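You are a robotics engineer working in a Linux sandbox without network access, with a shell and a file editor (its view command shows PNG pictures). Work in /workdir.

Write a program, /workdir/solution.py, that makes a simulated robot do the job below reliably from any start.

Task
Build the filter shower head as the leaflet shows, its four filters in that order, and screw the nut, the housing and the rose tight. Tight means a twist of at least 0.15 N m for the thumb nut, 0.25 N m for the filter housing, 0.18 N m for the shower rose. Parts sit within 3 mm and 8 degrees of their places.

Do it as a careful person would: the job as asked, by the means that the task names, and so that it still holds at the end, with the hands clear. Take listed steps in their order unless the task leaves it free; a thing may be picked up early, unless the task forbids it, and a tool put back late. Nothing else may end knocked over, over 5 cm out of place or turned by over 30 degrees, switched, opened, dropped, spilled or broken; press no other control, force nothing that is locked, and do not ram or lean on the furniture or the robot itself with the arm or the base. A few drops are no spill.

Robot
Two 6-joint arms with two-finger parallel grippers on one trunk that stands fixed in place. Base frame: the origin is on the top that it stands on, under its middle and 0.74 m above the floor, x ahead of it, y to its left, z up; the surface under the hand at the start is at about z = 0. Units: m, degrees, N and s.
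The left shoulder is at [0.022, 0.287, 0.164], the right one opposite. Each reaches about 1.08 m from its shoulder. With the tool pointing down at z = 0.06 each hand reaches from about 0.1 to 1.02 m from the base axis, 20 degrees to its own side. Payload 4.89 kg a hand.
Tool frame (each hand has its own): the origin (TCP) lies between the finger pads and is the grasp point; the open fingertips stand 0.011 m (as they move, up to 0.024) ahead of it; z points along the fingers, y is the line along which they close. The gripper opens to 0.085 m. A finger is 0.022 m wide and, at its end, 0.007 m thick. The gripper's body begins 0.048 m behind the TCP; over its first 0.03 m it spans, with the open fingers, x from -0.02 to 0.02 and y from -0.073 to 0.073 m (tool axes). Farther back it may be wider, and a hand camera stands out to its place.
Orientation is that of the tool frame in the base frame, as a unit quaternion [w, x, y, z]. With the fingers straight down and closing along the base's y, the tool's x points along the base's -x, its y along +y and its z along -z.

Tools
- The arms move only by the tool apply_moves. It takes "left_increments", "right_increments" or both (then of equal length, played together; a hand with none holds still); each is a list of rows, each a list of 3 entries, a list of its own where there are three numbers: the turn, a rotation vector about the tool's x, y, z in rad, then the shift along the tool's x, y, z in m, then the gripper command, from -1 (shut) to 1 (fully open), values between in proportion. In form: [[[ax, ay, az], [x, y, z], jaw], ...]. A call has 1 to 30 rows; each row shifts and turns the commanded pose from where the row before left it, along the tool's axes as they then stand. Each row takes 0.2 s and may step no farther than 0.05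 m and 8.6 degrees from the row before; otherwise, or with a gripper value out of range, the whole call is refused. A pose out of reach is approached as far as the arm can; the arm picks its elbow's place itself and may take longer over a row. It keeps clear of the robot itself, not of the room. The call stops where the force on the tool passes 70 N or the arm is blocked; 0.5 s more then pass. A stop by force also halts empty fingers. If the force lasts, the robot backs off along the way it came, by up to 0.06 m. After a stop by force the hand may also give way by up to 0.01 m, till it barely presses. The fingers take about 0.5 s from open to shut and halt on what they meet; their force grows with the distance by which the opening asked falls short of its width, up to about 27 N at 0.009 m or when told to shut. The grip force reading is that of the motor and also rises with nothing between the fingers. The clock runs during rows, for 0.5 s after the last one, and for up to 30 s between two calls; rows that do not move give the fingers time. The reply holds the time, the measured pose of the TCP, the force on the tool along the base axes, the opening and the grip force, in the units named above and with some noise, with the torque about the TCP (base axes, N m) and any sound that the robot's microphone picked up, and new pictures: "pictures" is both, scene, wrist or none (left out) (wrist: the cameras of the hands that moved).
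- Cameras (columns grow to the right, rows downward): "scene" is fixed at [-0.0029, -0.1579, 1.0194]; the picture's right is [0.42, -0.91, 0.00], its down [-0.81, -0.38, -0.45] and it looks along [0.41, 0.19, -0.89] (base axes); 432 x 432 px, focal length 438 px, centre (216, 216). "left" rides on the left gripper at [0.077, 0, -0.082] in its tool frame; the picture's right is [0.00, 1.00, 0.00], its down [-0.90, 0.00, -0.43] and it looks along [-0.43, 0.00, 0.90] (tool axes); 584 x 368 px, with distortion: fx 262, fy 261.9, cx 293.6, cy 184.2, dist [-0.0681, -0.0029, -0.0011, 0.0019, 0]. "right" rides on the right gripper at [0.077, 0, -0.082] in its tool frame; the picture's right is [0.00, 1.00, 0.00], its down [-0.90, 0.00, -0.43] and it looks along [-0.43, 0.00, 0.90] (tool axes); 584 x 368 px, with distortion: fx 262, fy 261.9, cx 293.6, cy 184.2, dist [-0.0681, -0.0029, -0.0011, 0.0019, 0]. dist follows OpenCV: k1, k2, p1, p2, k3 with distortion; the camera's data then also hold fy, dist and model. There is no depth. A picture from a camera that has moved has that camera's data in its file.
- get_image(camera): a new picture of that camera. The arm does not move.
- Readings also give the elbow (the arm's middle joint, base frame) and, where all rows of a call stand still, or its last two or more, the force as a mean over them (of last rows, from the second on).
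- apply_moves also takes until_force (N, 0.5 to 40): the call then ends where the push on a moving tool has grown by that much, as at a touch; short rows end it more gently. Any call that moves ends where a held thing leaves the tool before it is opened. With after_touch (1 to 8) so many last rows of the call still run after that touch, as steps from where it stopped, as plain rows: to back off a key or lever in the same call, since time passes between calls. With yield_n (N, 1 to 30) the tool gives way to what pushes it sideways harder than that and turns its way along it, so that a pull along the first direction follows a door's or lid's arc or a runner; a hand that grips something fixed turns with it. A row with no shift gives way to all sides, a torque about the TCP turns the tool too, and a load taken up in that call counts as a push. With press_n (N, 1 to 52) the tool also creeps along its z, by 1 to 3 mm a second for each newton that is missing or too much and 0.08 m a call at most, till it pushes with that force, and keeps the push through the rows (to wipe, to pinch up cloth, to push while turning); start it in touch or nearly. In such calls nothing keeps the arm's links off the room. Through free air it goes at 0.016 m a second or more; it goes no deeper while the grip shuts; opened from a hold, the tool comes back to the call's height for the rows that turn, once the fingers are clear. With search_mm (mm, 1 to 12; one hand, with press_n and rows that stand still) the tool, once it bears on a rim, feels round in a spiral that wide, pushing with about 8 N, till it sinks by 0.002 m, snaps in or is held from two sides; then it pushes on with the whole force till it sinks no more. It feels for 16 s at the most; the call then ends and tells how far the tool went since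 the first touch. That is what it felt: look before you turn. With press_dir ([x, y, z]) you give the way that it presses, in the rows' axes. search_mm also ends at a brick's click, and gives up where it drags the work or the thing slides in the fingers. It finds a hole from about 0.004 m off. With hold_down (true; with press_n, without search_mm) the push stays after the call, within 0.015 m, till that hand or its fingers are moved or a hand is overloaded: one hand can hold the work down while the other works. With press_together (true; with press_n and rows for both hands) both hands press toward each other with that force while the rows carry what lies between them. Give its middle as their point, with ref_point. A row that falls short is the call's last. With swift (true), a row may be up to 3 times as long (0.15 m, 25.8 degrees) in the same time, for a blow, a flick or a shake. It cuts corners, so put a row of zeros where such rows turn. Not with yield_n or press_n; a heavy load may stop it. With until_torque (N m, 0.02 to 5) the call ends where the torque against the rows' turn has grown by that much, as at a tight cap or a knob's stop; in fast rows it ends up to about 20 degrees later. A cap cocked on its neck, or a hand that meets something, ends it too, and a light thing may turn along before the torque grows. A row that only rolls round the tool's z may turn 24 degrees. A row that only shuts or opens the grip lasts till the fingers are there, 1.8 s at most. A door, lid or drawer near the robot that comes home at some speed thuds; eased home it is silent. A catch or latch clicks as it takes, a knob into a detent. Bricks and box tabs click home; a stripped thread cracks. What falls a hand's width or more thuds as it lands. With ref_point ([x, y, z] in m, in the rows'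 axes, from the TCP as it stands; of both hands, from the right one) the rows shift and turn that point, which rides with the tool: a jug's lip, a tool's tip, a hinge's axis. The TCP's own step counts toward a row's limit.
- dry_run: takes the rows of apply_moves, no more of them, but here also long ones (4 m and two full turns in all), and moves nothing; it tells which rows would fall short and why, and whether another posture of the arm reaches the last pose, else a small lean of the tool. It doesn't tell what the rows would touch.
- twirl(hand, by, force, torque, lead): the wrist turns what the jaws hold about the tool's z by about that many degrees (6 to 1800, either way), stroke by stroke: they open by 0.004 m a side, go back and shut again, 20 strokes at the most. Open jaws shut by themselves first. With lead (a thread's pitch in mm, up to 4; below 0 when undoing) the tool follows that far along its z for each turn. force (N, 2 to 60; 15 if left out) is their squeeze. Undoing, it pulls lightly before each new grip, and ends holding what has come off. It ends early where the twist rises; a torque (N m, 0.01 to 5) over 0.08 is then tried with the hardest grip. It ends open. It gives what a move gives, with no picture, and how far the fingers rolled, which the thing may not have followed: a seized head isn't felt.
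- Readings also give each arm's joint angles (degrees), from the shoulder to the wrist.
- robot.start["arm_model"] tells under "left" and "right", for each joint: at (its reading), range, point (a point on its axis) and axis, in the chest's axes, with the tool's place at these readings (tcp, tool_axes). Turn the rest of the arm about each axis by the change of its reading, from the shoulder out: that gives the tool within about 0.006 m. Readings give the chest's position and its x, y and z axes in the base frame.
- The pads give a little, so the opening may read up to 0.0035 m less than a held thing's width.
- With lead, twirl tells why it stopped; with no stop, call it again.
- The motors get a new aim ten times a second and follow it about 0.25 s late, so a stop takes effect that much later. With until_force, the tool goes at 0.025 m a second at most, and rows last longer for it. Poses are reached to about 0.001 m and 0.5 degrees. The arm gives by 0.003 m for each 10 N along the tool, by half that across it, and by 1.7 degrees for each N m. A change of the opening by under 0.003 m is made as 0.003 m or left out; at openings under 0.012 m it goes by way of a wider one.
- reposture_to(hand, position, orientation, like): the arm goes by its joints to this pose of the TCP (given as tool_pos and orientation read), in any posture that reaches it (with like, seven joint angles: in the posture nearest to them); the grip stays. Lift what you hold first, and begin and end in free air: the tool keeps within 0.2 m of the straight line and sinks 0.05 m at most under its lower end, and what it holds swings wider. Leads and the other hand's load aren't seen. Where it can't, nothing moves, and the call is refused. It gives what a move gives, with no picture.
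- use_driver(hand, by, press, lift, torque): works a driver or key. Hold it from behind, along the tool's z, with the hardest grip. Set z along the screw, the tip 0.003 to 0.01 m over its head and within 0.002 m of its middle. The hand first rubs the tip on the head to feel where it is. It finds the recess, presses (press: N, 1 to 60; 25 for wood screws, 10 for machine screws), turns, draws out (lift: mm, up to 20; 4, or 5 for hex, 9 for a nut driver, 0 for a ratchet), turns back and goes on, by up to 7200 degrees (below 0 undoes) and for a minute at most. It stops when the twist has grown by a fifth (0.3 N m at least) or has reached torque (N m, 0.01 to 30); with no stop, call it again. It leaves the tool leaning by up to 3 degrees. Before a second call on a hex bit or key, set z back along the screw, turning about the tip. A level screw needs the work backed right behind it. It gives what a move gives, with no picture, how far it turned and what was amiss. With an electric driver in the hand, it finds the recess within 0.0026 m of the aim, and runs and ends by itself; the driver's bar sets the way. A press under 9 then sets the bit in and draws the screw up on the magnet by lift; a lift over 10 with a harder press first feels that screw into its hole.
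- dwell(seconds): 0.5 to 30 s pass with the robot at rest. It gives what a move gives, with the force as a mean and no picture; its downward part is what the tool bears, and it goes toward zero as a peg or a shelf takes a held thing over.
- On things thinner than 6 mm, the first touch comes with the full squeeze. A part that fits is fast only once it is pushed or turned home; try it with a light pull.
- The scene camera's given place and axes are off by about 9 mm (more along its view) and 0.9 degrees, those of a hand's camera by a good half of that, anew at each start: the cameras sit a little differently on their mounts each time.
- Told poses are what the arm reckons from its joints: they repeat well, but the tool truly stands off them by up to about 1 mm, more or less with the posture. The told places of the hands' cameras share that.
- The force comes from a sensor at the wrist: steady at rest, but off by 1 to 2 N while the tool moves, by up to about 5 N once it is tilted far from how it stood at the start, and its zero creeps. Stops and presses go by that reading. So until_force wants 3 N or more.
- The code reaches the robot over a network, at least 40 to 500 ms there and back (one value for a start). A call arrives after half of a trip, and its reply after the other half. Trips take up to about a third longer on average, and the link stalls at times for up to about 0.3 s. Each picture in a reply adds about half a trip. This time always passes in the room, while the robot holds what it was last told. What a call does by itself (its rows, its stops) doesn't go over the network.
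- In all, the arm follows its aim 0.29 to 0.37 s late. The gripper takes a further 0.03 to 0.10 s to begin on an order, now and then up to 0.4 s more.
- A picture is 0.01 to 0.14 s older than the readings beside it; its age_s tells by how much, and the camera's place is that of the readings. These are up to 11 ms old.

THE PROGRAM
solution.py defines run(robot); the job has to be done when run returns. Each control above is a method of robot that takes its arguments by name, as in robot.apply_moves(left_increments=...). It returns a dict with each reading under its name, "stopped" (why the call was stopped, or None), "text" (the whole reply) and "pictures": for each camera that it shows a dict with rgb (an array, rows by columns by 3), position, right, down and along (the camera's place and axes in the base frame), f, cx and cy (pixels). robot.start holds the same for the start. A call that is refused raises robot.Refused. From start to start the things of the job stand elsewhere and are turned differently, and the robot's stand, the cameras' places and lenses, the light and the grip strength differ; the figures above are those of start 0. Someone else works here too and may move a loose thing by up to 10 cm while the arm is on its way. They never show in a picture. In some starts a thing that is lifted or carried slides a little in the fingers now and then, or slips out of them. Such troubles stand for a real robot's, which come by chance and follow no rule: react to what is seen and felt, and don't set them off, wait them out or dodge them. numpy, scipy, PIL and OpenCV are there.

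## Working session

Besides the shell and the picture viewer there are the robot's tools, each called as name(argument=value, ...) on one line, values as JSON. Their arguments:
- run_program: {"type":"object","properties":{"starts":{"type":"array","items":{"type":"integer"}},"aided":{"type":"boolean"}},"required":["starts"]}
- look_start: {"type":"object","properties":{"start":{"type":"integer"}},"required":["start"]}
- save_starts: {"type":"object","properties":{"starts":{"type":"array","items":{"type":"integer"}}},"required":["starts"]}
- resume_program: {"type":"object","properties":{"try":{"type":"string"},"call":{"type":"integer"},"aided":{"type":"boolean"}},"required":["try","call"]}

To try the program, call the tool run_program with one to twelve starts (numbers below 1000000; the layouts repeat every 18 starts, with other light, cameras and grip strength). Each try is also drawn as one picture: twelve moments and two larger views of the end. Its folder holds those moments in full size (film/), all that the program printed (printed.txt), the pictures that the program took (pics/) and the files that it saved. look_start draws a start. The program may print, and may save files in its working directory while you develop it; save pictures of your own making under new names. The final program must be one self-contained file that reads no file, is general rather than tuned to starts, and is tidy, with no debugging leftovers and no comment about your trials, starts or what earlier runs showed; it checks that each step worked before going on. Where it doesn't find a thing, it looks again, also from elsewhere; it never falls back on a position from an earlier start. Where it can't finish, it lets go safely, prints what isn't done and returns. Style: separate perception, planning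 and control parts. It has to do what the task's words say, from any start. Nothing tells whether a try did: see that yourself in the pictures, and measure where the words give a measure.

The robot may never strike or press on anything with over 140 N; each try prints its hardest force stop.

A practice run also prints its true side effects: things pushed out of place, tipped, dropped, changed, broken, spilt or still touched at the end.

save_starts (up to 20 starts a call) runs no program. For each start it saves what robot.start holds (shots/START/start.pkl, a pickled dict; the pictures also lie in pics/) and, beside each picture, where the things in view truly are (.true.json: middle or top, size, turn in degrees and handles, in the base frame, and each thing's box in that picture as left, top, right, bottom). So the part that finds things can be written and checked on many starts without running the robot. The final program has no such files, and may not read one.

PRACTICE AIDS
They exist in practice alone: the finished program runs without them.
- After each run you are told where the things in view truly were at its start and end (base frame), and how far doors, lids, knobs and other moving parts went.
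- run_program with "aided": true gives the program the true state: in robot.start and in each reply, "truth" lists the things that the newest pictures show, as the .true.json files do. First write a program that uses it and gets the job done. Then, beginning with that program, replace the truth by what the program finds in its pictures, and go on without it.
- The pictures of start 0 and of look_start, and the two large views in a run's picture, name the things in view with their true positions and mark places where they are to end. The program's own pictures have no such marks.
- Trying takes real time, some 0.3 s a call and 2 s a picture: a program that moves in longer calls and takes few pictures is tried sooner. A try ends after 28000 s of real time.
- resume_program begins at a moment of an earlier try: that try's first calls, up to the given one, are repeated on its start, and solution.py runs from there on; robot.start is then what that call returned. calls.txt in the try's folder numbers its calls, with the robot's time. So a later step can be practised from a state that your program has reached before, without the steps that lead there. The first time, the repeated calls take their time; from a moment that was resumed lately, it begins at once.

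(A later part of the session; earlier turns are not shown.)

```bash
cd /workdir; ls; ls src dev; wc -l src/*; cat src/s0_head.py src/s1_shapes.py
```

```text
__pycache__
dev
pics
runs
shots
solution.py
src
start0
v
dev:
cal.pkl
cam.py
collect.py
crop.py
e1.py
e10.py
e11.py
e12.py
e13.py
e14.py
e15.py
e16.py
e17.py
e18.py
e19.py
e2.py
e20.py
e3.py
e4.py
e5.py
e6.py
e7.py
e8.py
e9.py
ex.sh
hx.py
kin0.py
lib0.py
lib1.py
lm.py
mock.py
mont.py
obs.pkl
pv.py
t1.py
t2.py
t3.py
t4.py
t5.py
t6.py
t7.py

src:
s0_head.py
s1_shapes.py
s2_match.py
s2_scene.py
s2_view.py
s4_control.py
  110 src/s0_head.py
  182 src/s1_shapes.py
   76 src/s2_match.py
  151 src/s2_scene.py
  134 src/s2_view.py
  128 src/s4_control.py
  781 total
"""Builds the filter shower head with the right arm and its hand camera.

The file has five parts: shapes and geometry, perception, planning, control, and the job.
Lengths are in metres and angles in degrees. A hand pose is a position with a yaw about the
vertical and a lean about the closing line; a positive lean lifts the camera.
"""
from dataclasses import dataclass, field, replace
from functools import cached_property, lru_cache

import cv2
import numpy as np
from scipy.optimize import least_squares

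# ======================================================================================
# Shapes and geometry
# ======================================================================================

MM = 0.001
UP = np.array([0.0, 0.0, 1.0])
DOWN = np.diag([-1.0, 1.0, -1.0])


def unit(v):
    v = np.asarray(v, float)
    return v / np.maximum(np.linalg.norm(v, axis=-1, keepdims=True), 1e-12)


def rotation(vector):
    """Matrix of a rotation vector in radians."""
    return cv2.Rodrigues(np.asarray(vector, float))[0]


def rotation_vector(matrix):
    sine = 0.5 * np.array([matrix[2, 1] - matrix[1, 2], matrix[0, 2] - matrix[2, 0],
                           matrix[1, 0] - matrix[0, 1]])
    return unit(sine) * np.arctan2(np.linalg.norm(sine), (np.trace(matrix) - 1) / 2)


def quaternion_matrix(q):
    q = np.asarray(q, float)
    return rotation(unit(q[1:]) * 2 * np.arctan2(np.linalg.norm(q[1:]), q[0]))


def across(axis):
    """Two unit vectors square to the axis and to each other."""
    first = unit(np.cross(axis, np.eye(3)[np.argmin(np.abs(axis))]))
    return first, np.cross(axis, first)


def direction(heading, tilt=90.0):
    """Unit vector that tilts from the vertical toward the heading."""
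    h, t = np.radians(heading), np.radians(tilt)
    return np.array([np.sin(t) * np.cos(h), np.sin(t) * np.sin(h), np.cos(t)])


def heading_of(v):
    return float(np.degrees(np.arctan2(v[1], v[0])))


def tilt_of(v):
    return float(np.degrees(np.arctan2(np.hypot(v[0], v[1]), v[2])))


def wrap(angle):
    return (angle + 180.0) % 360.0 - 180.0


def flat_distance(a, b):
    return float(np.hypot(a[0] - b[0], a[1] - b[1]))


def fingertip(opening):
    """How far the fingertips stand ahead of the TCP at this opening."""
    return float(np.interp(opening / MM, [0, 14, 28, 40, 57, 70, 85],
                           [23.6, 24.1, 23.7, 22.4, 19.4, 15.9, 10.8])) * MM


@dataclass(frozen=True, eq=False)
class Pose:
    """A pose of the hand."""
    position: np.ndarray
    yaw: float = 0.0
    lean: float = 0.0

    @property
    def axes(self):
        return (rotation([0, 0, np.radians(self.yaw)]) @ rotation([0, np.radians(self.lean), 0])
                @ DOWN)

    def shifted(self, by):
        return replace(self, position=self.position + by)

    def raised(self, by):
        return self.shifted(UP * by)

    def at_height(self, z):
        return self.raised(z - self.position[2])

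    def backed(self, by):
        return self.shifted(-self.axes[:, 2] * by)

    def toward(self, other, share):
        return Pose(self.position + (other.position - self.position) * share,
                    self.yaw + (other.yaw - self.yaw) * share,
                    self.lean + (other.lean - self.lean) * share)

    def gap(self, other):
        """Distance and angle to another pose."""
        return (float(np.linalg.norm(other.position - self.position)),
                float(np.hypot(other.yaw - self.yaw, other.lean - self.lean)))


class Shape:
    """A solid of revolution.

    An outline lists its corners as (radius, height, surface) in millimetres: outward along
    the bottom, up, and inward along the top. The surface runs to the next corner.
    """

    CELL = 0.5 * MM

    def __init__(self, *outlines):
        self.outlines = outlines
        self.sides = [(np.array(a[:2]) * MM, np.array(b[:2]) * MM, a[2])
                      for outline in outlines for a, b in zip(outline, outline[1:] + outline[:1])]
        self.corners = np.array([side[0] for side in self.sides])
        self.radius, self.top = self.corners.max(axis=0)
        self.bottom = self.corners[:, 1].min()
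        self.size = float(np.linalg.norm(self.corners, axis=1).max())

    def joined(self, other, height):
        """This shape with another one on the same axis."""
        return Shape(*self.outlines, *([(r, h + height / MM, surface) for r, h, surface in outline]
                                       for outline in other.outlines))

    def depth(self, axis):
        """How far the lowest point lies under the origin."""
        rise = np.asarray(axis)[..., 2:]
        return (np.sqrt(np.maximum(1 - rise ** 2, 0)) * self.corners[:, 0]
                - rise * self.corners[:, 1]).max(axis=-1)

    @cached_property
    def _distances(self):
        """Signed distances to the surface, on a grid of heights and radii."""
        half = int(np.ceil((self.size + 10 * MM) / self.CELL))
        solid = np.zeros((2 * half + 1, half + 1), np.uint8)
        for outline in self.outlines:
            corners = np.array([corner[:2] for corner in outline]) * MM / self.CELL + [0, half]
            cv2.fillPoly(solid, [np.round(corners).astype(np.int32)], 1)
        outside, inside = (cv2.distanceTransform(m, cv2.DIST_L2, 5) for m in (1 - solid, solid))
        return (outside - np.maximum(inside - 1, 0)) * self.CELL

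    def distance(self, radii, heights):
        half = self._distances.shape[1] - 1
        column, row = radii / self.CELL, heights / self.CELL + half
        near_column, near_row = np.clip(column, 0, half), np.clip(row, 0, 2 * half)
        return (self._distances[np.round(near_row).astype(int), np.round(near_column).astype(int)]
                + np.hypot(column - near_column, row - near_row) * self.CELL)

    @lru_cache(maxsize=None)
    def sight(self, tilt, distance):
        """What an eye sees of the shape from this far away and this far off its axis.

        Returns points on the edges, the edges' directions there, and for each surface some
        points on it. They are in axes whose z is the shape's axis and whose x faces the eye.
        """
        eye = direction(0, tilt) * distance

        def around(profile, angles):
            return np.stack([profile[..., 0] * np.cos(angles), profile[..., 0] * np.sin(angles),
                             profile[..., 1] * np.ones_like(angles)], axis=-1)

        def seen(points):
            steps = np.arange(1.5 * MM, 2 * self.size, 1.5 * MM)[:, None, None]
            ray = points + unit(eye - points) * steps
            return self.distance(np.hypot(ray[..., 0], ray[..., 1]), ray[..., 2]).min(0) >= 0

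        spacing = self.radius / 7
        edges, tangents, patches = [], [], {}
        for start, end, surface in self.sides:
            length = np.linalg.norm(end - start)
            normal = np.array([end[1] - start[1], start[0] - end[0]]) / length
            if start[0] > 0:
                angles = np.linspace(0, 2 * np.pi, int(2 * np.pi * start[0] / spacing) + 4, False)
                edges.append(around(start, angles))
                tangents.append(around(np.array([1.0, 0.0]), angles + np.pi / 2))
            if normal[0] > 0.3 and length > spacing:
                line = np.linspace(start, end, int(length / spacing) + 2)[1:-1]
                grazing = line[0, 0] - normal[1] / normal[0] * (eye[2] - line[0, 1])
                for sign in (1, -1) if abs(grazing) < eye[0] else ():
                    angles = np.full(len(line), sign * np.arccos(grazing / eye[0]))
                    edges.append(around(line, angles))
                    tangents.append(around((end - start) / length, angles))
            if surface:
                count = int(np.pi * (start[0] + end[0]) * length / spacing ** 2 / 2) + 1
                angles = np.arange(count) * np.pi * (3 - np.sqrt(5))
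                points = around(np.linspace(0.8 * start + 0.2 * end, 0.2 * start + 0.8 * end,
                                            count), angles)
                facing = (around(normal, angles) * unit(eye - points)).sum(axis=1) > 0.4
                patches.setdefault(surface, []).extend(points[facing & seen(points)])
        edges, tangents = np.concatenate(edges), np.concatenate(tangents)
        visible = seen(edges)
        return (edges[visible].astype(np.float32), tangents[visible].astype(np.float32),
                {name: np.array(points, np.float32) for name, points in patches.items() if points})


def tube(bore, diameter, height, faces, wall):
    inner, outer, half = bore / 2, diameter / 2, height / 2
    return Shape([(inner, -half, faces), (outer, -half, wall), (outer, half, faces),
                  (inner, half, None)])


def cartridge(filling):
    """A filter: a filling between white rims."""
    return Shape([(5.4, -8, None), (7.6, -8, filling), (18.2, -8, None), (20.2, -8, filling),
                  (20.2, 8, None), (18.2, 8, filling), (7.6, 8, None), (5.4, 8, None)])


@dataclass(frozen=True, eq=False)
class Kind:
    """A part of the shower head. Its seat is the height of its middle over the board."""
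    name: str
    shape: Shape
    seat: float = 0.0
    two_sided: bool = True
    tilts: tuple = (0, 30, 60, 90)


BASE = Kind("filter base", Shape([
    (0, 0, None), (58, 0, None), (58, 14, "slate"), (12, 14, None), (12, 40, None), (29, 40, None),
    (29, 56, None), (22, 56, None), (22, 68, "white"), (5, 68, None), (4.5, 152, "white"),
    (0, 152, None)]), two_sided=False, tilts=(0,))
RING = Kind("sealing ring", tube(45.5, 57, 4, "black", "black"), 58 * MM)
STRAINER = Kind("strainer", tube(11.4, 40, 8, "dotted", None), 72 * MM)
FLEECE = Kind("fleece filter", tube(11, 40, 16, "white", "white"), 84 * MM)
ZINC = Kind("zinc filter", cartridge("yellow"), 100 * MM)
CARBON = Kind("carbon filter", cartridge("black"), 116 * MM)
CERAMIC = Kind("ceramic filter", cartridge("orange"), 132 * MM)
NUT = Kind("thumb nut", tube(10, 27.5, 11, "blue", "blue"), 145.5 * MM)
HOUSING = Kind("filter housing", Shape([
    (24.5, -57.5, None), (27.3, -57.5, "chrome"), (27.3, -43, None), (26.5, 40, "chrome"),
    (26.5, 43.5, None), (9, 43.5, "chrome"), (9, 57.5, None), (0, 57.5, None), (0, 40, None),
    (24.5, 40, None)]), 117.5 * MM, two_sided=False, tilts=(0, 90, 180))
WASHER = Kind("washer", tube(20, 32, 4, "red", "red"), 163 * MM)
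ROSE = Kind("shower rose", Shape([
    (0, -9, "yellow"), (10, -9, None), (10, -21, "chrome"), (15, -21, None), (15, -7, None),
    (29, 7, None), (29, 18, None), (27, 21, "dotted"), (0, 21, None)]),
    186 * MM, two_sided=False, tilts=(0, 30, 63, 90, 150, 180))
PEG = Kind("ring's peg", Shape([(0, -6, None), (25.5, -6, None), (25.5, 3, None), (22.2, 3, None),
                                (22.2, 6, "white"), (0, 6, None)]), tilts=(0,))
STUDS = [Kind("stud", Shape([(0, -6, None), (10, -6, None), (10, 6, "white"), (0, 6, None)]),
              tilts=(0,)) for _ in range(2)]
LEAFLET_ORDER = (RING, STRAINER, FLEECE, ZINC, CARBON, CERAMIC, NUT, HOUSING, WASHER, ROSE)


@dataclass(frozen=True, eq=False)
class Body:
    """A shape in its place, with how well the pictures bear that out."""
    shape: Shape
    position: np.ndarray
    axis: np.ndarray = field(default_factory=UP.copy)
    match: float = 0.0

    @property
    def lowest(self):
        return float(self.position[2] - self.shape.depth(self.axis))

    def distance(self, points):
        offsets = points - self.position
        heights = offsets @ self.axis
        radii = np.sqrt(np.maximum((offsets ** 2).sum(axis=-1) - heights ** 2, 0))
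        return self.shape.distance(radii, heights)

    def hull(self):
        """Points on the circles that bound it."""
        first, second = across(self.axis)
        angles = np.linspace(0, 2 * np.pi, 16, False)[:, None]
        spokes = np.cos(angles) * first + np.sin(angles) * second
        return np.concatenate([self.position + h * self.axis + r * spokes
                               for r, h in self.shape.corners])


def hand_boxes(opening):
    """The gripper as boxes (lower corner, upper corner) in its own axes."""
    gap, tip = opening / 2 / MM, fingertip(opening) / MM
    finger = [((-11, gap, tip - 8), (11, gap + 7.5, tip)),
              ((-11, gap, tip - 45), (11, gap + 15, tip - 8)),
              ((-19, gap * 0.5, -60), (19, gap + 33, tip - 45))]
    mirrored = [((x0, -y1, z0), (x1, -y0, z1)) for (x0, y0, z0), (x1, y1, z1) in finger]
    body = [((-20, -45, -78), (20, 45, -48)), ((-40, -45, -170), (40, 45, -78)),
            ((40, -25, -115), (100, 25, -72))]
    return np.array(finger + mirrored + body) * MM
```

```bash
cd /workdir; cat src/s2_view.py src/s2_match.py src/s2_scene.py
```

```text
# ======================================================================================
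# Perception
# ======================================================================================

# Ranges of lightness, redness, blueness and speckle, as logarithms against the board's colour.
ANY = (-9, 9)
SURFACES = {
    "board": ((-1.2, 0.3), (-0.04, 0.03), (-0.02, 0.04), ANY),
    "slate": ((-1.3, -0.1), (0.0, 0.06), (-0.15, -0.06), ANY),
    "black": ((-9, -0.55), (0.05, 0.14), (-0.12, -0.02), ANY),
    "white": ((0.15, 9), (0.06, 0.12), (-0.12, -0.03), (0, 0.025)),
    "dotted": ((-0.25, 9), (0.07, 0.13), (-0.13, -0.01), (0.04, 9)),
    "chrome": ((-0.05, 9), (0.07, 0.16), (-0.18, -0.02), ANY),
    "paper": ((-0.3, 9), (0.05, 0.14), (-0.2, -0.03), ANY),
    "yellow": (ANY, (0.16, 0.36), (-1.2, -0.55), ANY),
    "orange": (ANY, (0.45, 0.9), (-0.9, -0.35), ANY),
    "red": (ANY, (0.45, 1.3), (-0.2, -0.03), ANY),
    "blue": (ANY, (-0.6, -0.12), (0.18, 0.6), ANY),
}
TOLERANCES = np.array([0.15, 0.025, 0.03, 0.015], np.float32)


@dataclass
class Camera:
    """What has been learnt of the hand camera: its shift and turn, and the board's colour in it."""
    mount: np.ndarray = field(default_factory=lambda: np.zeros(6))
    board_colour: np.ndarray = None


class View:
    """A picture of the hand camera with the lens's distortion taken out."""

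    SIZE = (660, 410)

    def __init__(self, picture, tool_position, tool_axes, opening, camera):
        self.tool_position, self.tool_axes, self.opening = tool_position, tool_axes, opening
        self.camera = camera
        self.told_position = np.array(picture["position"], float)
        self.told_axes = np.array([picture[name] for name in ("right", "down", "along")], float).T
        self.focal, self.middle = picture["f"], np.array(self.SIZE) / 2
        lens = np.array([[picture["f"], 0, picture["cx"]],
                         [0, picture.get("fy", picture["f"]), picture["cy"]], [0, 0, 1]])
        ideal = np.array([[self.focal, 0, self.middle[0]], [0, self.focal, self.middle[1]],
                          [0, 0, 1]])
        maps = cv2.initUndistortRectifyMap(lens, np.array(picture.get("dist", np.zeros(5)), float),
                                           None, ideal, self.SIZE, cv2.CV_32FC1)
        rgb = np.asarray(picture["rgb"], np.float32)
        self.rgb = np.clip(cv2.remap(rgb, *maps, cv2.INTER_CUBIC, None, cv2.BORDER_REPLICATE), 0, 255)
        self._framed = cv2.erode(cv2.remap(np.ones(rgb.shape[:2], np.uint8), *maps, cv2.INTER_NEAREST),
                                 np.ones((5, 5), np.uint8), borderValue=0)
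        self._maps = {}
        self.place(camera.mount)

    def place(self, mount):
        """Sets the camera's pose, given how it sits on its mount."""
        self.position = self.told_position + self.told_axes @ mount[:3]
        self.axes = self.told_axes @ rotation(mount[3:])
        self.__dict__.pop("clear", None)

    def project(self, points):
        local = (points - self.position) @ self.axes
        return local[..., :2] / np.maximum(local[..., 2:], 0.01) * self.focal + self.middle

    def on_level(self, pixels, height):
        """Where the rays through these pixels meet a level plane."""
        flat = (np.asarray(pixels, float) - self.middle) / self.focal
        rays = np.concatenate([flat, np.ones_like(flat[..., :1])], axis=-1) @ self.axes.T
        return self.position + rays * (height - self.position[2]) / np.minimum(rays[..., 2:], -0.05)

    def cover(self, mask, points):
        """Blanks the outline of some points in a mask."""
        cv2.fillConvexPoly(mask, cv2.convexHull(np.round(self.project(points)).astype(np.int32)), 0)

    @cached_property
    def clear(self):
        """1 where the picture shows the room, 0 on the fingers and outside the frame."""
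        mask = self._framed.copy()
        for low, high in hand_boxes(self.opening)[:7]:
            corners = np.array(np.meshgrid(*zip(low, high))).reshape(3, -1).T
            self.cover(mask, self.tool_position + corners @ self.tool_axes.T)
        return mask

    def shows(self, points):
        return sample(self.clear, self.project(points)) > 0

    @cached_property
    def edges(self):
        """Edges as vectors at twice their angle, of length about 1 on the crest of a clear one."""
        shade = cv2.GaussianBlur(np.sqrt(self.rgb + 4), (0, 0), 0.7)
        dx, dy = (cv2.Sobel(shade, cv2.CV_32F, *order, scale=1 / 8) for order in ((1, 0), (0, 1)))
        energy = (dx * dx + dy * dy).sum(axis=2)
        doubled = np.dstack([(dx * dx - dy * dy).sum(axis=2), 2 * (dx * dy).sum(axis=2)])
        crest = cv2.GaussianBlur(cv2.dilate(energy, np.ones((3, 3), np.uint8)), (0, 0), 1.0)
        return doubled / (crest + 0.06)[..., None]

    def blurred_edges(self, blur):
        if blur not in self._maps:
            self._maps[blur] = (cv2.GaussianBlur(self.edges, (0, 0), blur) * (1 + blur / 2)
                                if blur else self.edges)
        return self._maps[blur]

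    def bluest_colour(self):
        """The colour of the large blue-grey thing in the picture."""
        colours = np.log(cv2.blur(self.rgb, (5, 5))[self.clear > 0] + 4)
        blueness = colours[:, 2] - colours[:, 0]
        return np.median(colours[blueness > np.percentile(blueness, 78)], axis=0)

    @cached_property
    def _looks(self):
        def logs(blur):
            return np.log(cv2.GaussianBlur(self.rgb, (0, 0), blur) + 4) - self.camera.board_colour

        light, (red, green, blue) = logs(0.6).mean(axis=2), cv2.split(logs(1.0))
        pits = cv2.morphologyEx(light, cv2.MORPH_BLACKHAT, np.ones((5, 5), np.uint8))
        return light, red - green, blue - green, cv2.GaussianBlur(np.minimum(pits, 0.2), (0, 0), 2)

    def likeness(self, surface):
        """How much each pixel looks like this surface, from 0 to 1."""
        if surface not in self._maps:
            misfit = sum(((look - np.clip(look, *limits)) / tolerance) ** 2 for look, limits, tolerance
                         in zip(self._looks, SURFACES[surface], TOLERANCES))
            self._maps[surface] = np.exp(-misfit / 2)
        return self._maps[surface]


def sample(image, pixels):
    """An image's values at an array of pixels; 0 outside."""
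    count = pixels.size // 2
    rows = np.zeros((count // 1024 + 1, 1024, 2), np.float32)
    rows.reshape(-1, 2)[:count] = pixels.reshape(-1, 2)
    values = cv2.remap(image, rows, None, cv2.INTER_LINEAR).reshape(-1, *image.shape[2:])
    return values[:count].reshape(pixels.shape[:-1] + image.shape[2:])


def evidence(view, shape, positions, axes, blur, alike):
    """How well a picture bears out each of many poses of a shape.

    Returns rows of: agreement of the edges, share of them in view, agreement of the surfaces'
    colours, share of them in view. Poses that are alike share one sight of the shape.
    """
    to_eye = view.position - positions
    distances = np.linalg.norm(to_eye, axis=1)
    rises = (to_eye * axes).sum(axis=1)
    facing = unit(to_eye - axes * rises[:, None] + 1e-9)
    frames = (np.stack([facing, np.cross(axes, facing), axes], axis=1) @ view.axes).astype(np.float32)
    origins = (-to_eye @ view.axes).astype(np.float32)[:, None]
    step = 5 if alike else 12
    tilts = np.round(np.degrees(np.arccos(np.clip(rises / distances, -1, 1))) / step).astype(int)
    ranges = np.clip(np.round(np.log2(distances) * 2), -7, 0).astype(int)
    sights = np.full(len(tilts), tilts[0] * 8 - ranges[0]) if alike else tilts * 8 - ranges
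    thin = slice(None, None, 1 if blur < 1 else 2 if alike else 3)
    result = np.zeros((4, len(positions)))

    def flatten(points, chosen):
        local = points @ frames[chosen] + origins[chosen]
        flat = local[..., :2] / np.maximum(local[..., 2:], 0.01)
        pixels = flat * view.focal + view.middle.astype(np.float32)
        return flat, pixels, sample(view.clear, pixels)

    for sight in np.unique(sights):
        edges, tangents, patches = shape.sight(sight // 8 * step, 2.0 ** -(sight % 8 / 2))
        chosen = np.flatnonzero(sights == sight)
        flat, pixels, seen = flatten(edges[thin], chosen)
        way = tangents[thin] @ frames[chosen]
        x, y = (way[..., i] - flat[..., i] * way[..., 2] for i in (0, 1))
        found = sample(view.blurred_edges(blur), pixels)
        along = (found[..., 0] * (y * y - x * x) - found[..., 1] * 2 * x * y) / (x * x + y * y + 1e-9)
        result[:2, chosen] = (along * seen).mean(axis=1), seen.mean(axis=1)
        count = sum(len(points[thin]) for points in patches.values())
        for surface, points in patches.items():
            _, pixels, seen = flatten(points[thin], chosen)
            result[2, chosen] += (sample(view.likeness(surface), pixels) * seen).sum(axis=1) / count
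            result[3, chosen] += seen.sum(axis=1) / count
    return result


def matches(views, shape, positions, axes, blur=0.0, alike=True):
    """A figure from 0 to about 1 for each pose, over all the views."""
    edges, edges_seen, colours, colours_seen = sum(
        evidence(view, shape, positions, axes, blur, alike) for view in views)
    colour = (colours + 0.02) / (colours_seen + 0.04)
    return edges / np.maximum(edges_seen, 0.6) * (0.25 + 0.75 * colour)


def fit(views, body, reach=4 * MM, lift=0.0, tilt=0.0, blurs=(2, 1.4, 1, 0.7, 0, 0, 0, 0)):
    """Shifts, lifts and tilts a body by about so much, to where it best suits the views."""
    views = [view for view in views if view.shows(body.hull()).mean() > 0.25]
    if not views:
        return replace(body, match=0.0)
    scales = np.r_[np.broadcast_to(reach, 2), lift, np.radians(tilt), np.radians(tilt)]
    free = np.flatnonzero(scales)
    sideways = np.array(across(body.axis))
    dice = np.random.default_rng(0)
    mean, spread = np.zeros(len(free)), np.eye(len(free))

    def poses(draws):
        changes = np.zeros((len(draws), 5))
        changes[:, free] = draws * scales[free]
        return body.position + changes[:, :3], unit(body.axis + changes[:, 3:] @ sideways)

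    for blur in blurs:
        draws = np.vstack([mean, dice.multivariate_normal(mean, spread, 40 * len(free))])
        scores = matches(views, body.shape, *poses(draws), blur) - 0.002 * (draws ** 2).sum(axis=1)
        best = draws[np.argsort(-scores)[:len(draws) // 8]]
        spread = 0.15 * spread + 0.85 * (best - mean).T @ (best - mean) / len(best)
        mean = best.mean(axis=0)
    positions, axes = poses(mean[None])
    return Body(body.shape, positions[0], axes[0], float(matches(views, body.shape, positions, axes)[0]))


BOARD_TOP = 12 * MM
TABLE_AREA = ((0.12, -0.64), (0.74, 0.46))


def table_grid(step, height):
    (x0, y0), (x1, y1) = TABLE_AREA
    x, y = np.meshgrid(np.arange(x0, x1, step), np.arange(y0, y1, step))
    return np.dstack([x, y, np.full_like(x, height)])


def largest_patch(views, surface, grid, allowed=True):
    """The points of a level grid that lie in the largest patch of this surface."""
    seen = np.array([sample(view.clear, view.project(grid)) for view in views])
    alike = np.array([sample(view.likeness(surface), view.project(grid)) for view in views])
    mask = (((alike * seen).sum(axis=0) > 0.5 * seen.sum(axis=0)) & allowed).astype(np.uint8)
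    mask = cv2.morphologyEx(mask, cv2.MORPH_OPEN, np.ones((5, 5), np.uint8))
    count, labels, stats, _ = cv2.connectedComponentsWithStats(mask)
    return grid[labels == 1 + np.argmax(stats[1:, cv2.CC_STAT_AREA])] if count > 1 else grid[:0, 0]


@dataclass(frozen=True, eq=False)
class Bench:
    """The parts board on the table, and the leaflet that leans back behind it."""
    middle: np.ndarray
    axes: np.ndarray
    half_size: np.ndarray
    leaflet_foot: float
    leaflet_span: tuple

    LEAFLET_TOP = 0.27
    LEAFLET_SLOPE = 0.3

    @classmethod
    def seen_in(cls, views):
        grid = table_grid(2 * MM, BOARD_TOP)
        board = largest_patch(views, "board", grid)
        if len(board) * (2 * MM) ** 2 < 0.05:
            return None
        middle, size, angle = cv2.minAreaRect((board[:, :2] / MM).astype(np.float32))
        grid = table_grid(2 * MM, 0.0)
        far_edge = board[:, 0].max()
        paper = largest_patch(views, "paper", grid, np.abs(grid[..., 0] - far_edge - 0.08) < 0.07)
        foot, span = far_edge + 0.03, (-1.0, 1.0)
        if len(paper) * (2 * MM) ** 2 > 0.003:
            foot, span = paper[:, 0].min(), (paper[:, 1].min(), paper[:, 1].max())
        return cls(np.array(middle) * MM, rotation(UP * np.radians(angle))[:2, :2],
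                   np.array(size) * MM / 2 + MM, foot, span)

    def off_board(self, points):
        """Level distance outside the board's outline; negative within it."""
        return (np.abs((points[..., :2] - self.middle) @ self.axes) - self.half_size).max(axis=-1)

    def level(self, points):
        return np.where(self.off_board(points) < 0, BOARD_TOP, 0.0)

    def leaflet_distance(self, points):
        x, y, z = np.moveaxis(points, -1, 0)
        return np.max([(self.leaflet_foot + self.LEAFLET_SLOPE * z - x) * 0.95, z - self.LEAFLET_TOP,
                       self.leaflet_span[0] - y, y - self.leaflet_span[1]], axis=0)

    def ground_distance(self, points):
        return np.minimum(points[..., 2],
                          np.maximum(points[..., 2] - BOARD_TOP, self.off_board(points)))


def resting_axes(kind):
    counts = [int(2 * np.pi * kind.shape.size * np.sin(np.radians(tilt)) / (10 * MM)) + 1
              for tilt in kind.tilts]
    return np.array([direction(360 * i / count, tilt)
                     for tilt, count in zip(kind.tilts, counts) for i in range(count)])


def settle_fit(views, kind, body, bench):
    """Fits a body that lies about. One that seems flat on the board or table is taken as such."""
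    if len(kind.tilts) > 1:
        free = fit(views, body, 4 * MM, 5 * MM, 12)
        free = fit(views, free, 1 * MM, 2 * MM, 4, blurs=(0.7, 0, 0, 0))
        if abs(free.axis[2]) < 0.97:
            return free
        body = replace(free, axis=UP if kind.two_sided else UP * np.sign(free.axis[2]))
    rest = body.position * [1, 1, 0] + UP * (bench.level(body.position) + body.shape.depth(body.axis))
    flat = fit(views, replace(body, position=rest))
    return flat if len(kind.tilts) == 1 or flat.match > 0.93 * free.match else free


def search(views, kind, bench, known):
    """The best place for a part anywhere on the table, apart from the known bodies."""
    shape, axes = kind.shape, resting_axes(kind)
    grid = table_grid(4 * MM, BOARD_TOP + min(shape.radius, -shape.bottom)).reshape(-1, 3)
    grid = grid[bench.leaflet_distance(grid * [1, 1, 0]) > 5 * MM]
    for body in known:
        grid = grid[body.distance(grid) > 0]
    guesses = []
    for view in views:
        hints = sum(view.likeness(surface) for surface in {side[2] for side in shape.sides} - {None})
        mask = view.clear.copy()
        for body in known:
            if body.shape not in (RING.shape, PEG.shape, HOUSING.shape, STUDS[0].shape):
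                view.cover(mask, body.hull())
        hints = ((cv2.blur(hints, (5, 5)) > 0.45) * mask).astype(np.uint8)
        gaps = sample(cv2.distanceTransform(1 - hints, cv2.DIST_L2, 3), view.project(grid))
        gaps *= (grid - view.position) @ view.axes[:, 2] / view.focal
        seeds = grid[(gaps < 0.8 * min(shape.size, 65 * MM)) & view.shows(grid)]
        if not len(seeds):
            continue
        positions = ((seeds * [1, 1, 0] + UP * bench.level(seeds)[:, None])[None]
                     + UP * shape.depth(axes)[:, None, None]).reshape(-1, 3)
        turned = np.repeat(axes, len(seeds), axis=0)
        scores = matches([view], shape, positions, turned, 1.4, alike=False)
        guesses += [Body(shape, positions[i], turned[i], scores[i]) for i in np.argsort(-scores)[:150]]
    tried = []
    for guess in sorted(guesses, key=lambda body: -body.match):
        if len(tried) < 6 and all(np.linalg.norm(guess.position - other.position) > 8 * MM
                                  or abs(guess.axis @ other.axis) < 0.7 or
                                  (guess.axis @ other.axis < 0 and not kind.two_sided) for other in tried):
            tried.append(guess)
    return sorted((settle_fit(views, kind, guess, bench) for guess in tried), key=lambda body: -body.match)


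def calibrate(views, bodies):
    """Finds how the camera sits on its mount, from upright bodies that several views show."""
    camera = views[0].camera
    for reach in (6 * MM, 2 * MM, 1 * MM):
        sightings = []
        for view in views:
            for index, body in enumerate(bodies):
                tall = body.shape.top > 0.1
                if view.shows(body.hull()).mean() > 0.95:
                    seen = fit([view], body, reach, tilt=reach / (3 * MM) * tall)
                    if seen.match > 0.3:
                        sightings += [(view, index, height, view.project(seen.position + seen.axis * height))
                                      for height in [body.shape.top] + [20 * MM] * tall]
        if len(sightings) < 12:
            return None

        def misses(values):
            for view in views:
                view.place(values[:6])
            shifts = np.c_[values[6:].reshape(-1, 2), np.zeros(len(bodies))]
            return np.concatenate([view.project(bodies[i].position + shifts[i] + UP * height) - pixel
                                   for view, i, height, pixel in sightings] + [values * 20])

        found = least_squares(misses, np.r_[camera.mount, np.zeros(2 * len(bodies))],
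                              loss="cauchy", f_scale=reach / MM * 0.4, x_scale=MM)
        error = np.median(np.abs(misses(found.x)))
        camera.mount = found.x[:6]
        bodies = [replace(body, position=body.position + [*shift, 0])
                  for body, shift in zip(bodies, found.x[6:].reshape(-1, 2))]
    return error
```

```bash
cd /workdir; cat src/s4_control.py; cat dev/pv.py; cat dev/t7.py; cat dev/mock.py; cat dev/ex.sh
```

```text
# ======================================================================================
# Control
# ======================================================================================

class Setback(Exception):
    """A step did not work; it may be tried again."""


class Dropped(Setback):
    """The held part has left the fingers."""


class Arm:
    """One arm. Keeps track of the pose that it was last told, as rows build on that."""

    ROW_TIME = 0.2

    def __init__(self, robot, side):
        self.robot, self.side = robot, side
        self.reply = robot.start
        self.jaw = self.opening
        self.aim = Pose(self.position)
        self._adopt_measured()

    def _read(self, name):
        return np.array(self.reply[f"{self.side}_{name}"], float)

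    position = property(lambda self: self._read("tool_pos"))
    axes = property(lambda self: quaternion_matrix(self._read("orientation")))
    force = property(lambda self: self._read("force"))
    moment = property(lambda self: self._read("moment"))
    opening = property(lambda self: float(self._read("opening")))
    squeeze = property(lambda self: float(self._read("gripper_force")))
    joints = property(lambda self: self._read("joint angles"))

    def _adopt_measured(self, near_yaw=None):
        """Takes the measured pose as the commanded one."""
        axes = self._aim_axes = self.axes
        near_yaw = self.aim.yaw if near_yaw is None else near_yaw
        yaw = near_yaw + wrap(heading_of(axes[:, 1]) - 90.0 - near_yaw)
        lean = np.degrees(np.arctan2(-axes[:, 2] @ direction(yaw), -axes[2, 2]))
        self.aim = Pose(self.position, yaw, float(lean))

    def _row(self, turn=(0, 0, 0), shift=(0, 0, 0)):
        command = float(np.clip(self.jaw / 0.085 * 2 - 1, -1, 1))
        return [[float(v) for v in turn], [float(v) for v in shift], command]

    def _follow(self, poses, **options):
        """Plays one row for each pose. Returns why the arm stopped short, or None."""
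        for first in range(0, len(poses), 30):
            rows, wrist, yaw = [], self.joints[-1], self.aim.yaw
            for pose in poses[first:first + 30]:
                axes = pose.axes
                rows.append(self._row(rotation_vector(self._aim_axes.T @ axes),
                                      self._aim_axes.T @ (pose.position - self.aim.position)))
                self.aim, self._aim_axes = pose, axes
            self.reply = self.robot.apply_moves(**{f"{self.side}_increments": rows}, **options)
            stopped = self.reply["stopped"]
            if stopped:
                self._adopt_measured(yaw - (self.joints[-1] - wrist))
                if "left the tool" in stopped:
                    raise Dropped("it left the fingers")
                return stopped
        return None

    def _line(self, start, goal, speed):
        """Poses along a straight line, easing in and out."""
        distance, angle = start.gap(goal)
        count = int(np.ceil(max(distance / (speed * self.ROW_TIME), angle / 7.5, 1)))
        weights = np.ones(count) if count == 1 else np.r_[0.5, np.ones(count - 1), 0.5]
        return [start.toward(goal, share) for share in np.cumsum(weights) / weights.sum()]

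    def move(self, *goals, speed=0.15):
        """Moves through free air along straight lines."""
        for _ in range(2):
            poses, start = [], self.aim
            for goal in goals:
                poses += self._line(start, goal, speed)
                start = goal
            stopped = self._follow(poses)
            if stopped:
                raise Setback(f"the arm was stopped: {stopped}")
            askew = np.degrees(np.linalg.norm(rotation_vector(self.axes.T @ start.axes)))
            if np.linalg.norm(self.position - start.position) < 2 * MM and askew < 1:
                return
            self._adopt_measured()
            goals = goals[-1:]
        raise Setback("the arm did not reach its aim")

    def settle(self, goal, tolerance=0.3 * MM):
        """Comes to a pose exactly. The arm ignores very small steps, so it goes by a hop."""
        self.move(goal, speed=0.05)
        for _ in range(3):
            miss = (goal.position - self.position) * [1, 1, 0]
            if np.linalg.norm(miss) < tolerance:
                break
            exact = self.aim.shifted(miss)
            self._follow([exact.raised(2 * MM), exact])

    def feel(self, by, force=3.0, step=1.5 * MM):
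        """Shifts the hand slowly. Returns whether it touched something on the way."""
        by = np.asarray(by, float)
        count = int(np.ceil(np.linalg.norm(by) / step))
        start = self.aim
        return bool(self._follow([start.shifted(by * (i + 1) / count) for i in range(count)],
                                 until_force=force))

    def roll(self, angle, lead=0.0, step=23.0, **options):
        """Turns the upright hand clockwise, following a thread. Returns whether it stopped."""
        count = int(np.ceil(abs(angle) / step))
        start = self.aim
        goal = replace(start.raised(-lead * angle / 360), yaw=start.yaw - angle)
        return bool(self._follow([start.toward(goal, (i + 1) / count) for i in range(count)],
                                 **options))

    def grip(self, opening):
        self.jaw = opening
        self._follow([self.aim])

    def rest(self, rows=3):
        """Stands still, so that the readings are steady means."""
        self._follow([self.aim] * rows)

    def picture(self):
        self._follow([self.aim] * 2, pictures="wrist")
        return self.reply["pictures"][self.side]
# dev harness for perception
import pickle,glob,time,sys
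for f in sorted(glob.glob('/workdir/src/s[012]_*.py'),key=lambda f:['head','shapes','view','match','scene'].index(f.split('_')[-1][:-3])): exec(compile(open(f).read(),f,'exec'))
np.set_printoptions(precision=2,suppress=True,linewidth=170)
RUNS=[r.split('/')[-1] for r in sorted(glob.glob('/workdir/runs/02[01]*'))]
KINDS={k.name:k for k in LEAFLET_ORDER+(BASE,)}
def load(r): return pickle.load(open('/workdir/runs/%s/log.pkl'%r,'rb'))
def mkview(e,cam): return View(e['P'],e['p'],e['R'],e['w'],cam)
def draw(view,bodies,r=None,out=300,c=None):
    c=bodies[0].position if c is None else c; r=r or bodies[0].shape.size*1.3
    u=view.project(c); s=r*view.focal/np.linalg.norm(c-view.position)*1.1; k=out/(2*s)
    M=np.array([[k,0,out/2-k*u[0]],[0,k,out/2-k*u[1]]]); im=view.rgb*(0.6+0.4*view.clear[...,None])
    im=cv2.warpAffine(((im[:,:,::-1]/255)**0.8*255).astype(np.uint8),M,(out,out),flags=cv2.INTER_CUBIC)
    for b in bodies:
        e=view.position-b.position; d=np.linalg.norm(e); f=unit(e-b.axis*(e@b.axis)+1e-9); F=np.array([f,np.cross(b.axis,f),b.axis])
        E,_,Pp=b.shape.sight(round(np.degrees(np.arccos(e@b.axis/d))),round(d,2))
        for p in view.project(E@F+b.position)@M[:,:2].T+M[:,2]: cv2.circle(im,(int(p[0]*16),int(p[1]*16)),14,(0,0,255),-1,cv2.LINE_AA,4)
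    return im
def label(im,s): cv2.putText(im,s,(3,12),0,0.42,(0,255,255),1); return im
def grid(ims,cols,f='/workdir/v/a.png'):
    h,w=ims[0].shape[:2]; M=np.zeros(((len(ims)+cols-1)//cols*h,cols*w,3),np.uint8)
    for k,i in enumerate(ims): M[k//cols*h:k//cols*h+h,k%cols*w:k%cols*w+w]=i
    cv2.imwrite(f,M)
def true_body(t):
    k=KINDS[t['name']]; c=np.array(t['centre'])
    if k is BASE: c[2]=0.012
    if k is NUT and t['tilt']==0: c[2]=t['foot_top_z'][0]+0.0055
    return Body(k.shape,c)
exec(open('/workdir/dev/pv.py').read())
cal=pickle.load(open('/workdir/dev/cal.pkl','rb'))
tag=sys.argv[1]; ims=[]
for r in RUNS[int(sys.argv[2]):int(sys.argv[3])]:
    l=load(r); cam=Camera(cal[r][0]); cam.board_colour=mkview(l[1],cam).bluest_colour()
    E=[e for e in l if e['tag']==tag]; V=[mkview(e,cam) for e in E]; T={}
    if not E: continue
    for e in E: T.update(e['truth'])
    t0=time.time(); bench=Bench.seen_in(V); print(r,np.exp(cam.board_colour),bench.middle*1000,bench.half_size*2000,'leaf %.3f'%bench.leaflet_foot,np.array(bench.leaflet_span),T['shower head leaflet']['centre'],'%.1fs'%(time.time()-t0))
    known=[]; o=[]
    for k in (BASE,NUT,WASHER,CERAMIC,ZINC,CARBON,RING,PEG,ROSE,FLEECE,STRAINER,*STUDS,HOUSING):
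        t0=time.time(); C=search(V,k,bench,known); t=T.get(k.name)
        if not C: o.append('%s none'%k.name[:8]); continue
        b=C[0]; ref=true_body(t).position if t else b.position
        wrong=[c.match for c in C if np.linalg.norm(c.position-ref)>0.012]
        err=np.linalg.norm(b.position-ref)*1000; tl=tilt_of(b.axis); tt=t['tilt'] if t else 0
        if k.two_sided: tl=min(tl,180-tl); tt=min(tt,180-tt)
        bad=err>6 or abs(tl-tt)>10 or (not t and k.name in KINDS)
        o.append('%s %.2f/%.2f%s %.1fs'%(k.name.replace('filter','').strip()[:6],b.match,max(wrong+[0]),' BAD(e%.0f t%.0f/%d)'%(err,tl,tt) if bad else '',time.time()-t0))
        if bad or b.match<0.25:
            v=max(V,key=lambda v:v.shows(b.hull()).mean()-np.linalg.norm(v.position-b.position)); ims.append(label(draw(v,[b],out=250),r[-3:]+o[-1]))
        if b.match>0.15: known.append(b)
    print('  ',' | '.join(o))
if ims: grid(ims[:21],7)
# offline smoke test: ideal arm, stored picture, static truth
import pickle,sys,runpy,os,numpy as np,cv2
from scipy.spatial.transform import Rotation as Rot
class Robot:
    class Refused(Exception): pass
    def __init__(s):
        s.start=pickle.load(open('/workdir/shots/3/start.pkl','rb')); s.r=dict(s.start)
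        s.log=pickle.load(open('/workdir/runs/020_start111/log.pkl','rb'))
        s.truth=list(s.log[1]['truth'].values()); s.start['truth']=s.truth; s.t=0
    def apply_moves(s,pictures=None,**k):
        r=dict(s.r); n=0
        for side in('left','right'):
            rows=k.pop(side+'_increments',None)
            if rows is None: continue
            assert 1<=len(rows)<=30
            p=np.array(r[side+'_tool_pos']); R=Rot.from_quat(r[side+'_orientation'],scalar_first=True)
            for a,d,j in rows:
                roll=abs(a[0])+abs(a[1])<1e-3
                assert np.linalg.norm(d)<=0.05 and np.degrees(np.linalg.norm(a))<=(24 if roll else 8.6) and -1<=j<=1,(a,d,j)
                p=p+R.apply(d); R=R*Rot.from_rotvec(a)
            r[side+'_tool_pos']=p.tolist(); r[side+'_orientation']=R.as_quat(scalar_first=True).tolist(); r[side+'_opening']=(j+1)/2*0.085; n=len(rows)
        s.t+=n*0.2+0.6
        r.update(stopped=None,truth=s.truth,time=s.t,text='',pictures={'right':s.log[1]['P'],'left':s.log[1]['P']}); s.r=r
        return r
    def dwell(s,seconds): return s.r
    def twirl(s,**k): return s.r
os.makedirs('/tmp/mock/000_start'+(sys.argv[1] if len(sys.argv)>1 else '111'),exist_ok=True); os.chdir('/tmp/mock/000_start'+(sys.argv[1] if len(sys.argv)>1 else '111'))
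runpy.run_path('/workdir/solution.py')['run'](Robot())
#!/bin/bash
cd /workdir; cat src/s0_head.py src/s4_control.py dev/hx.py dev/$1.py > solution.py && python3 dev/mock.py $2 2>&1 | tail -${3:-3}
```

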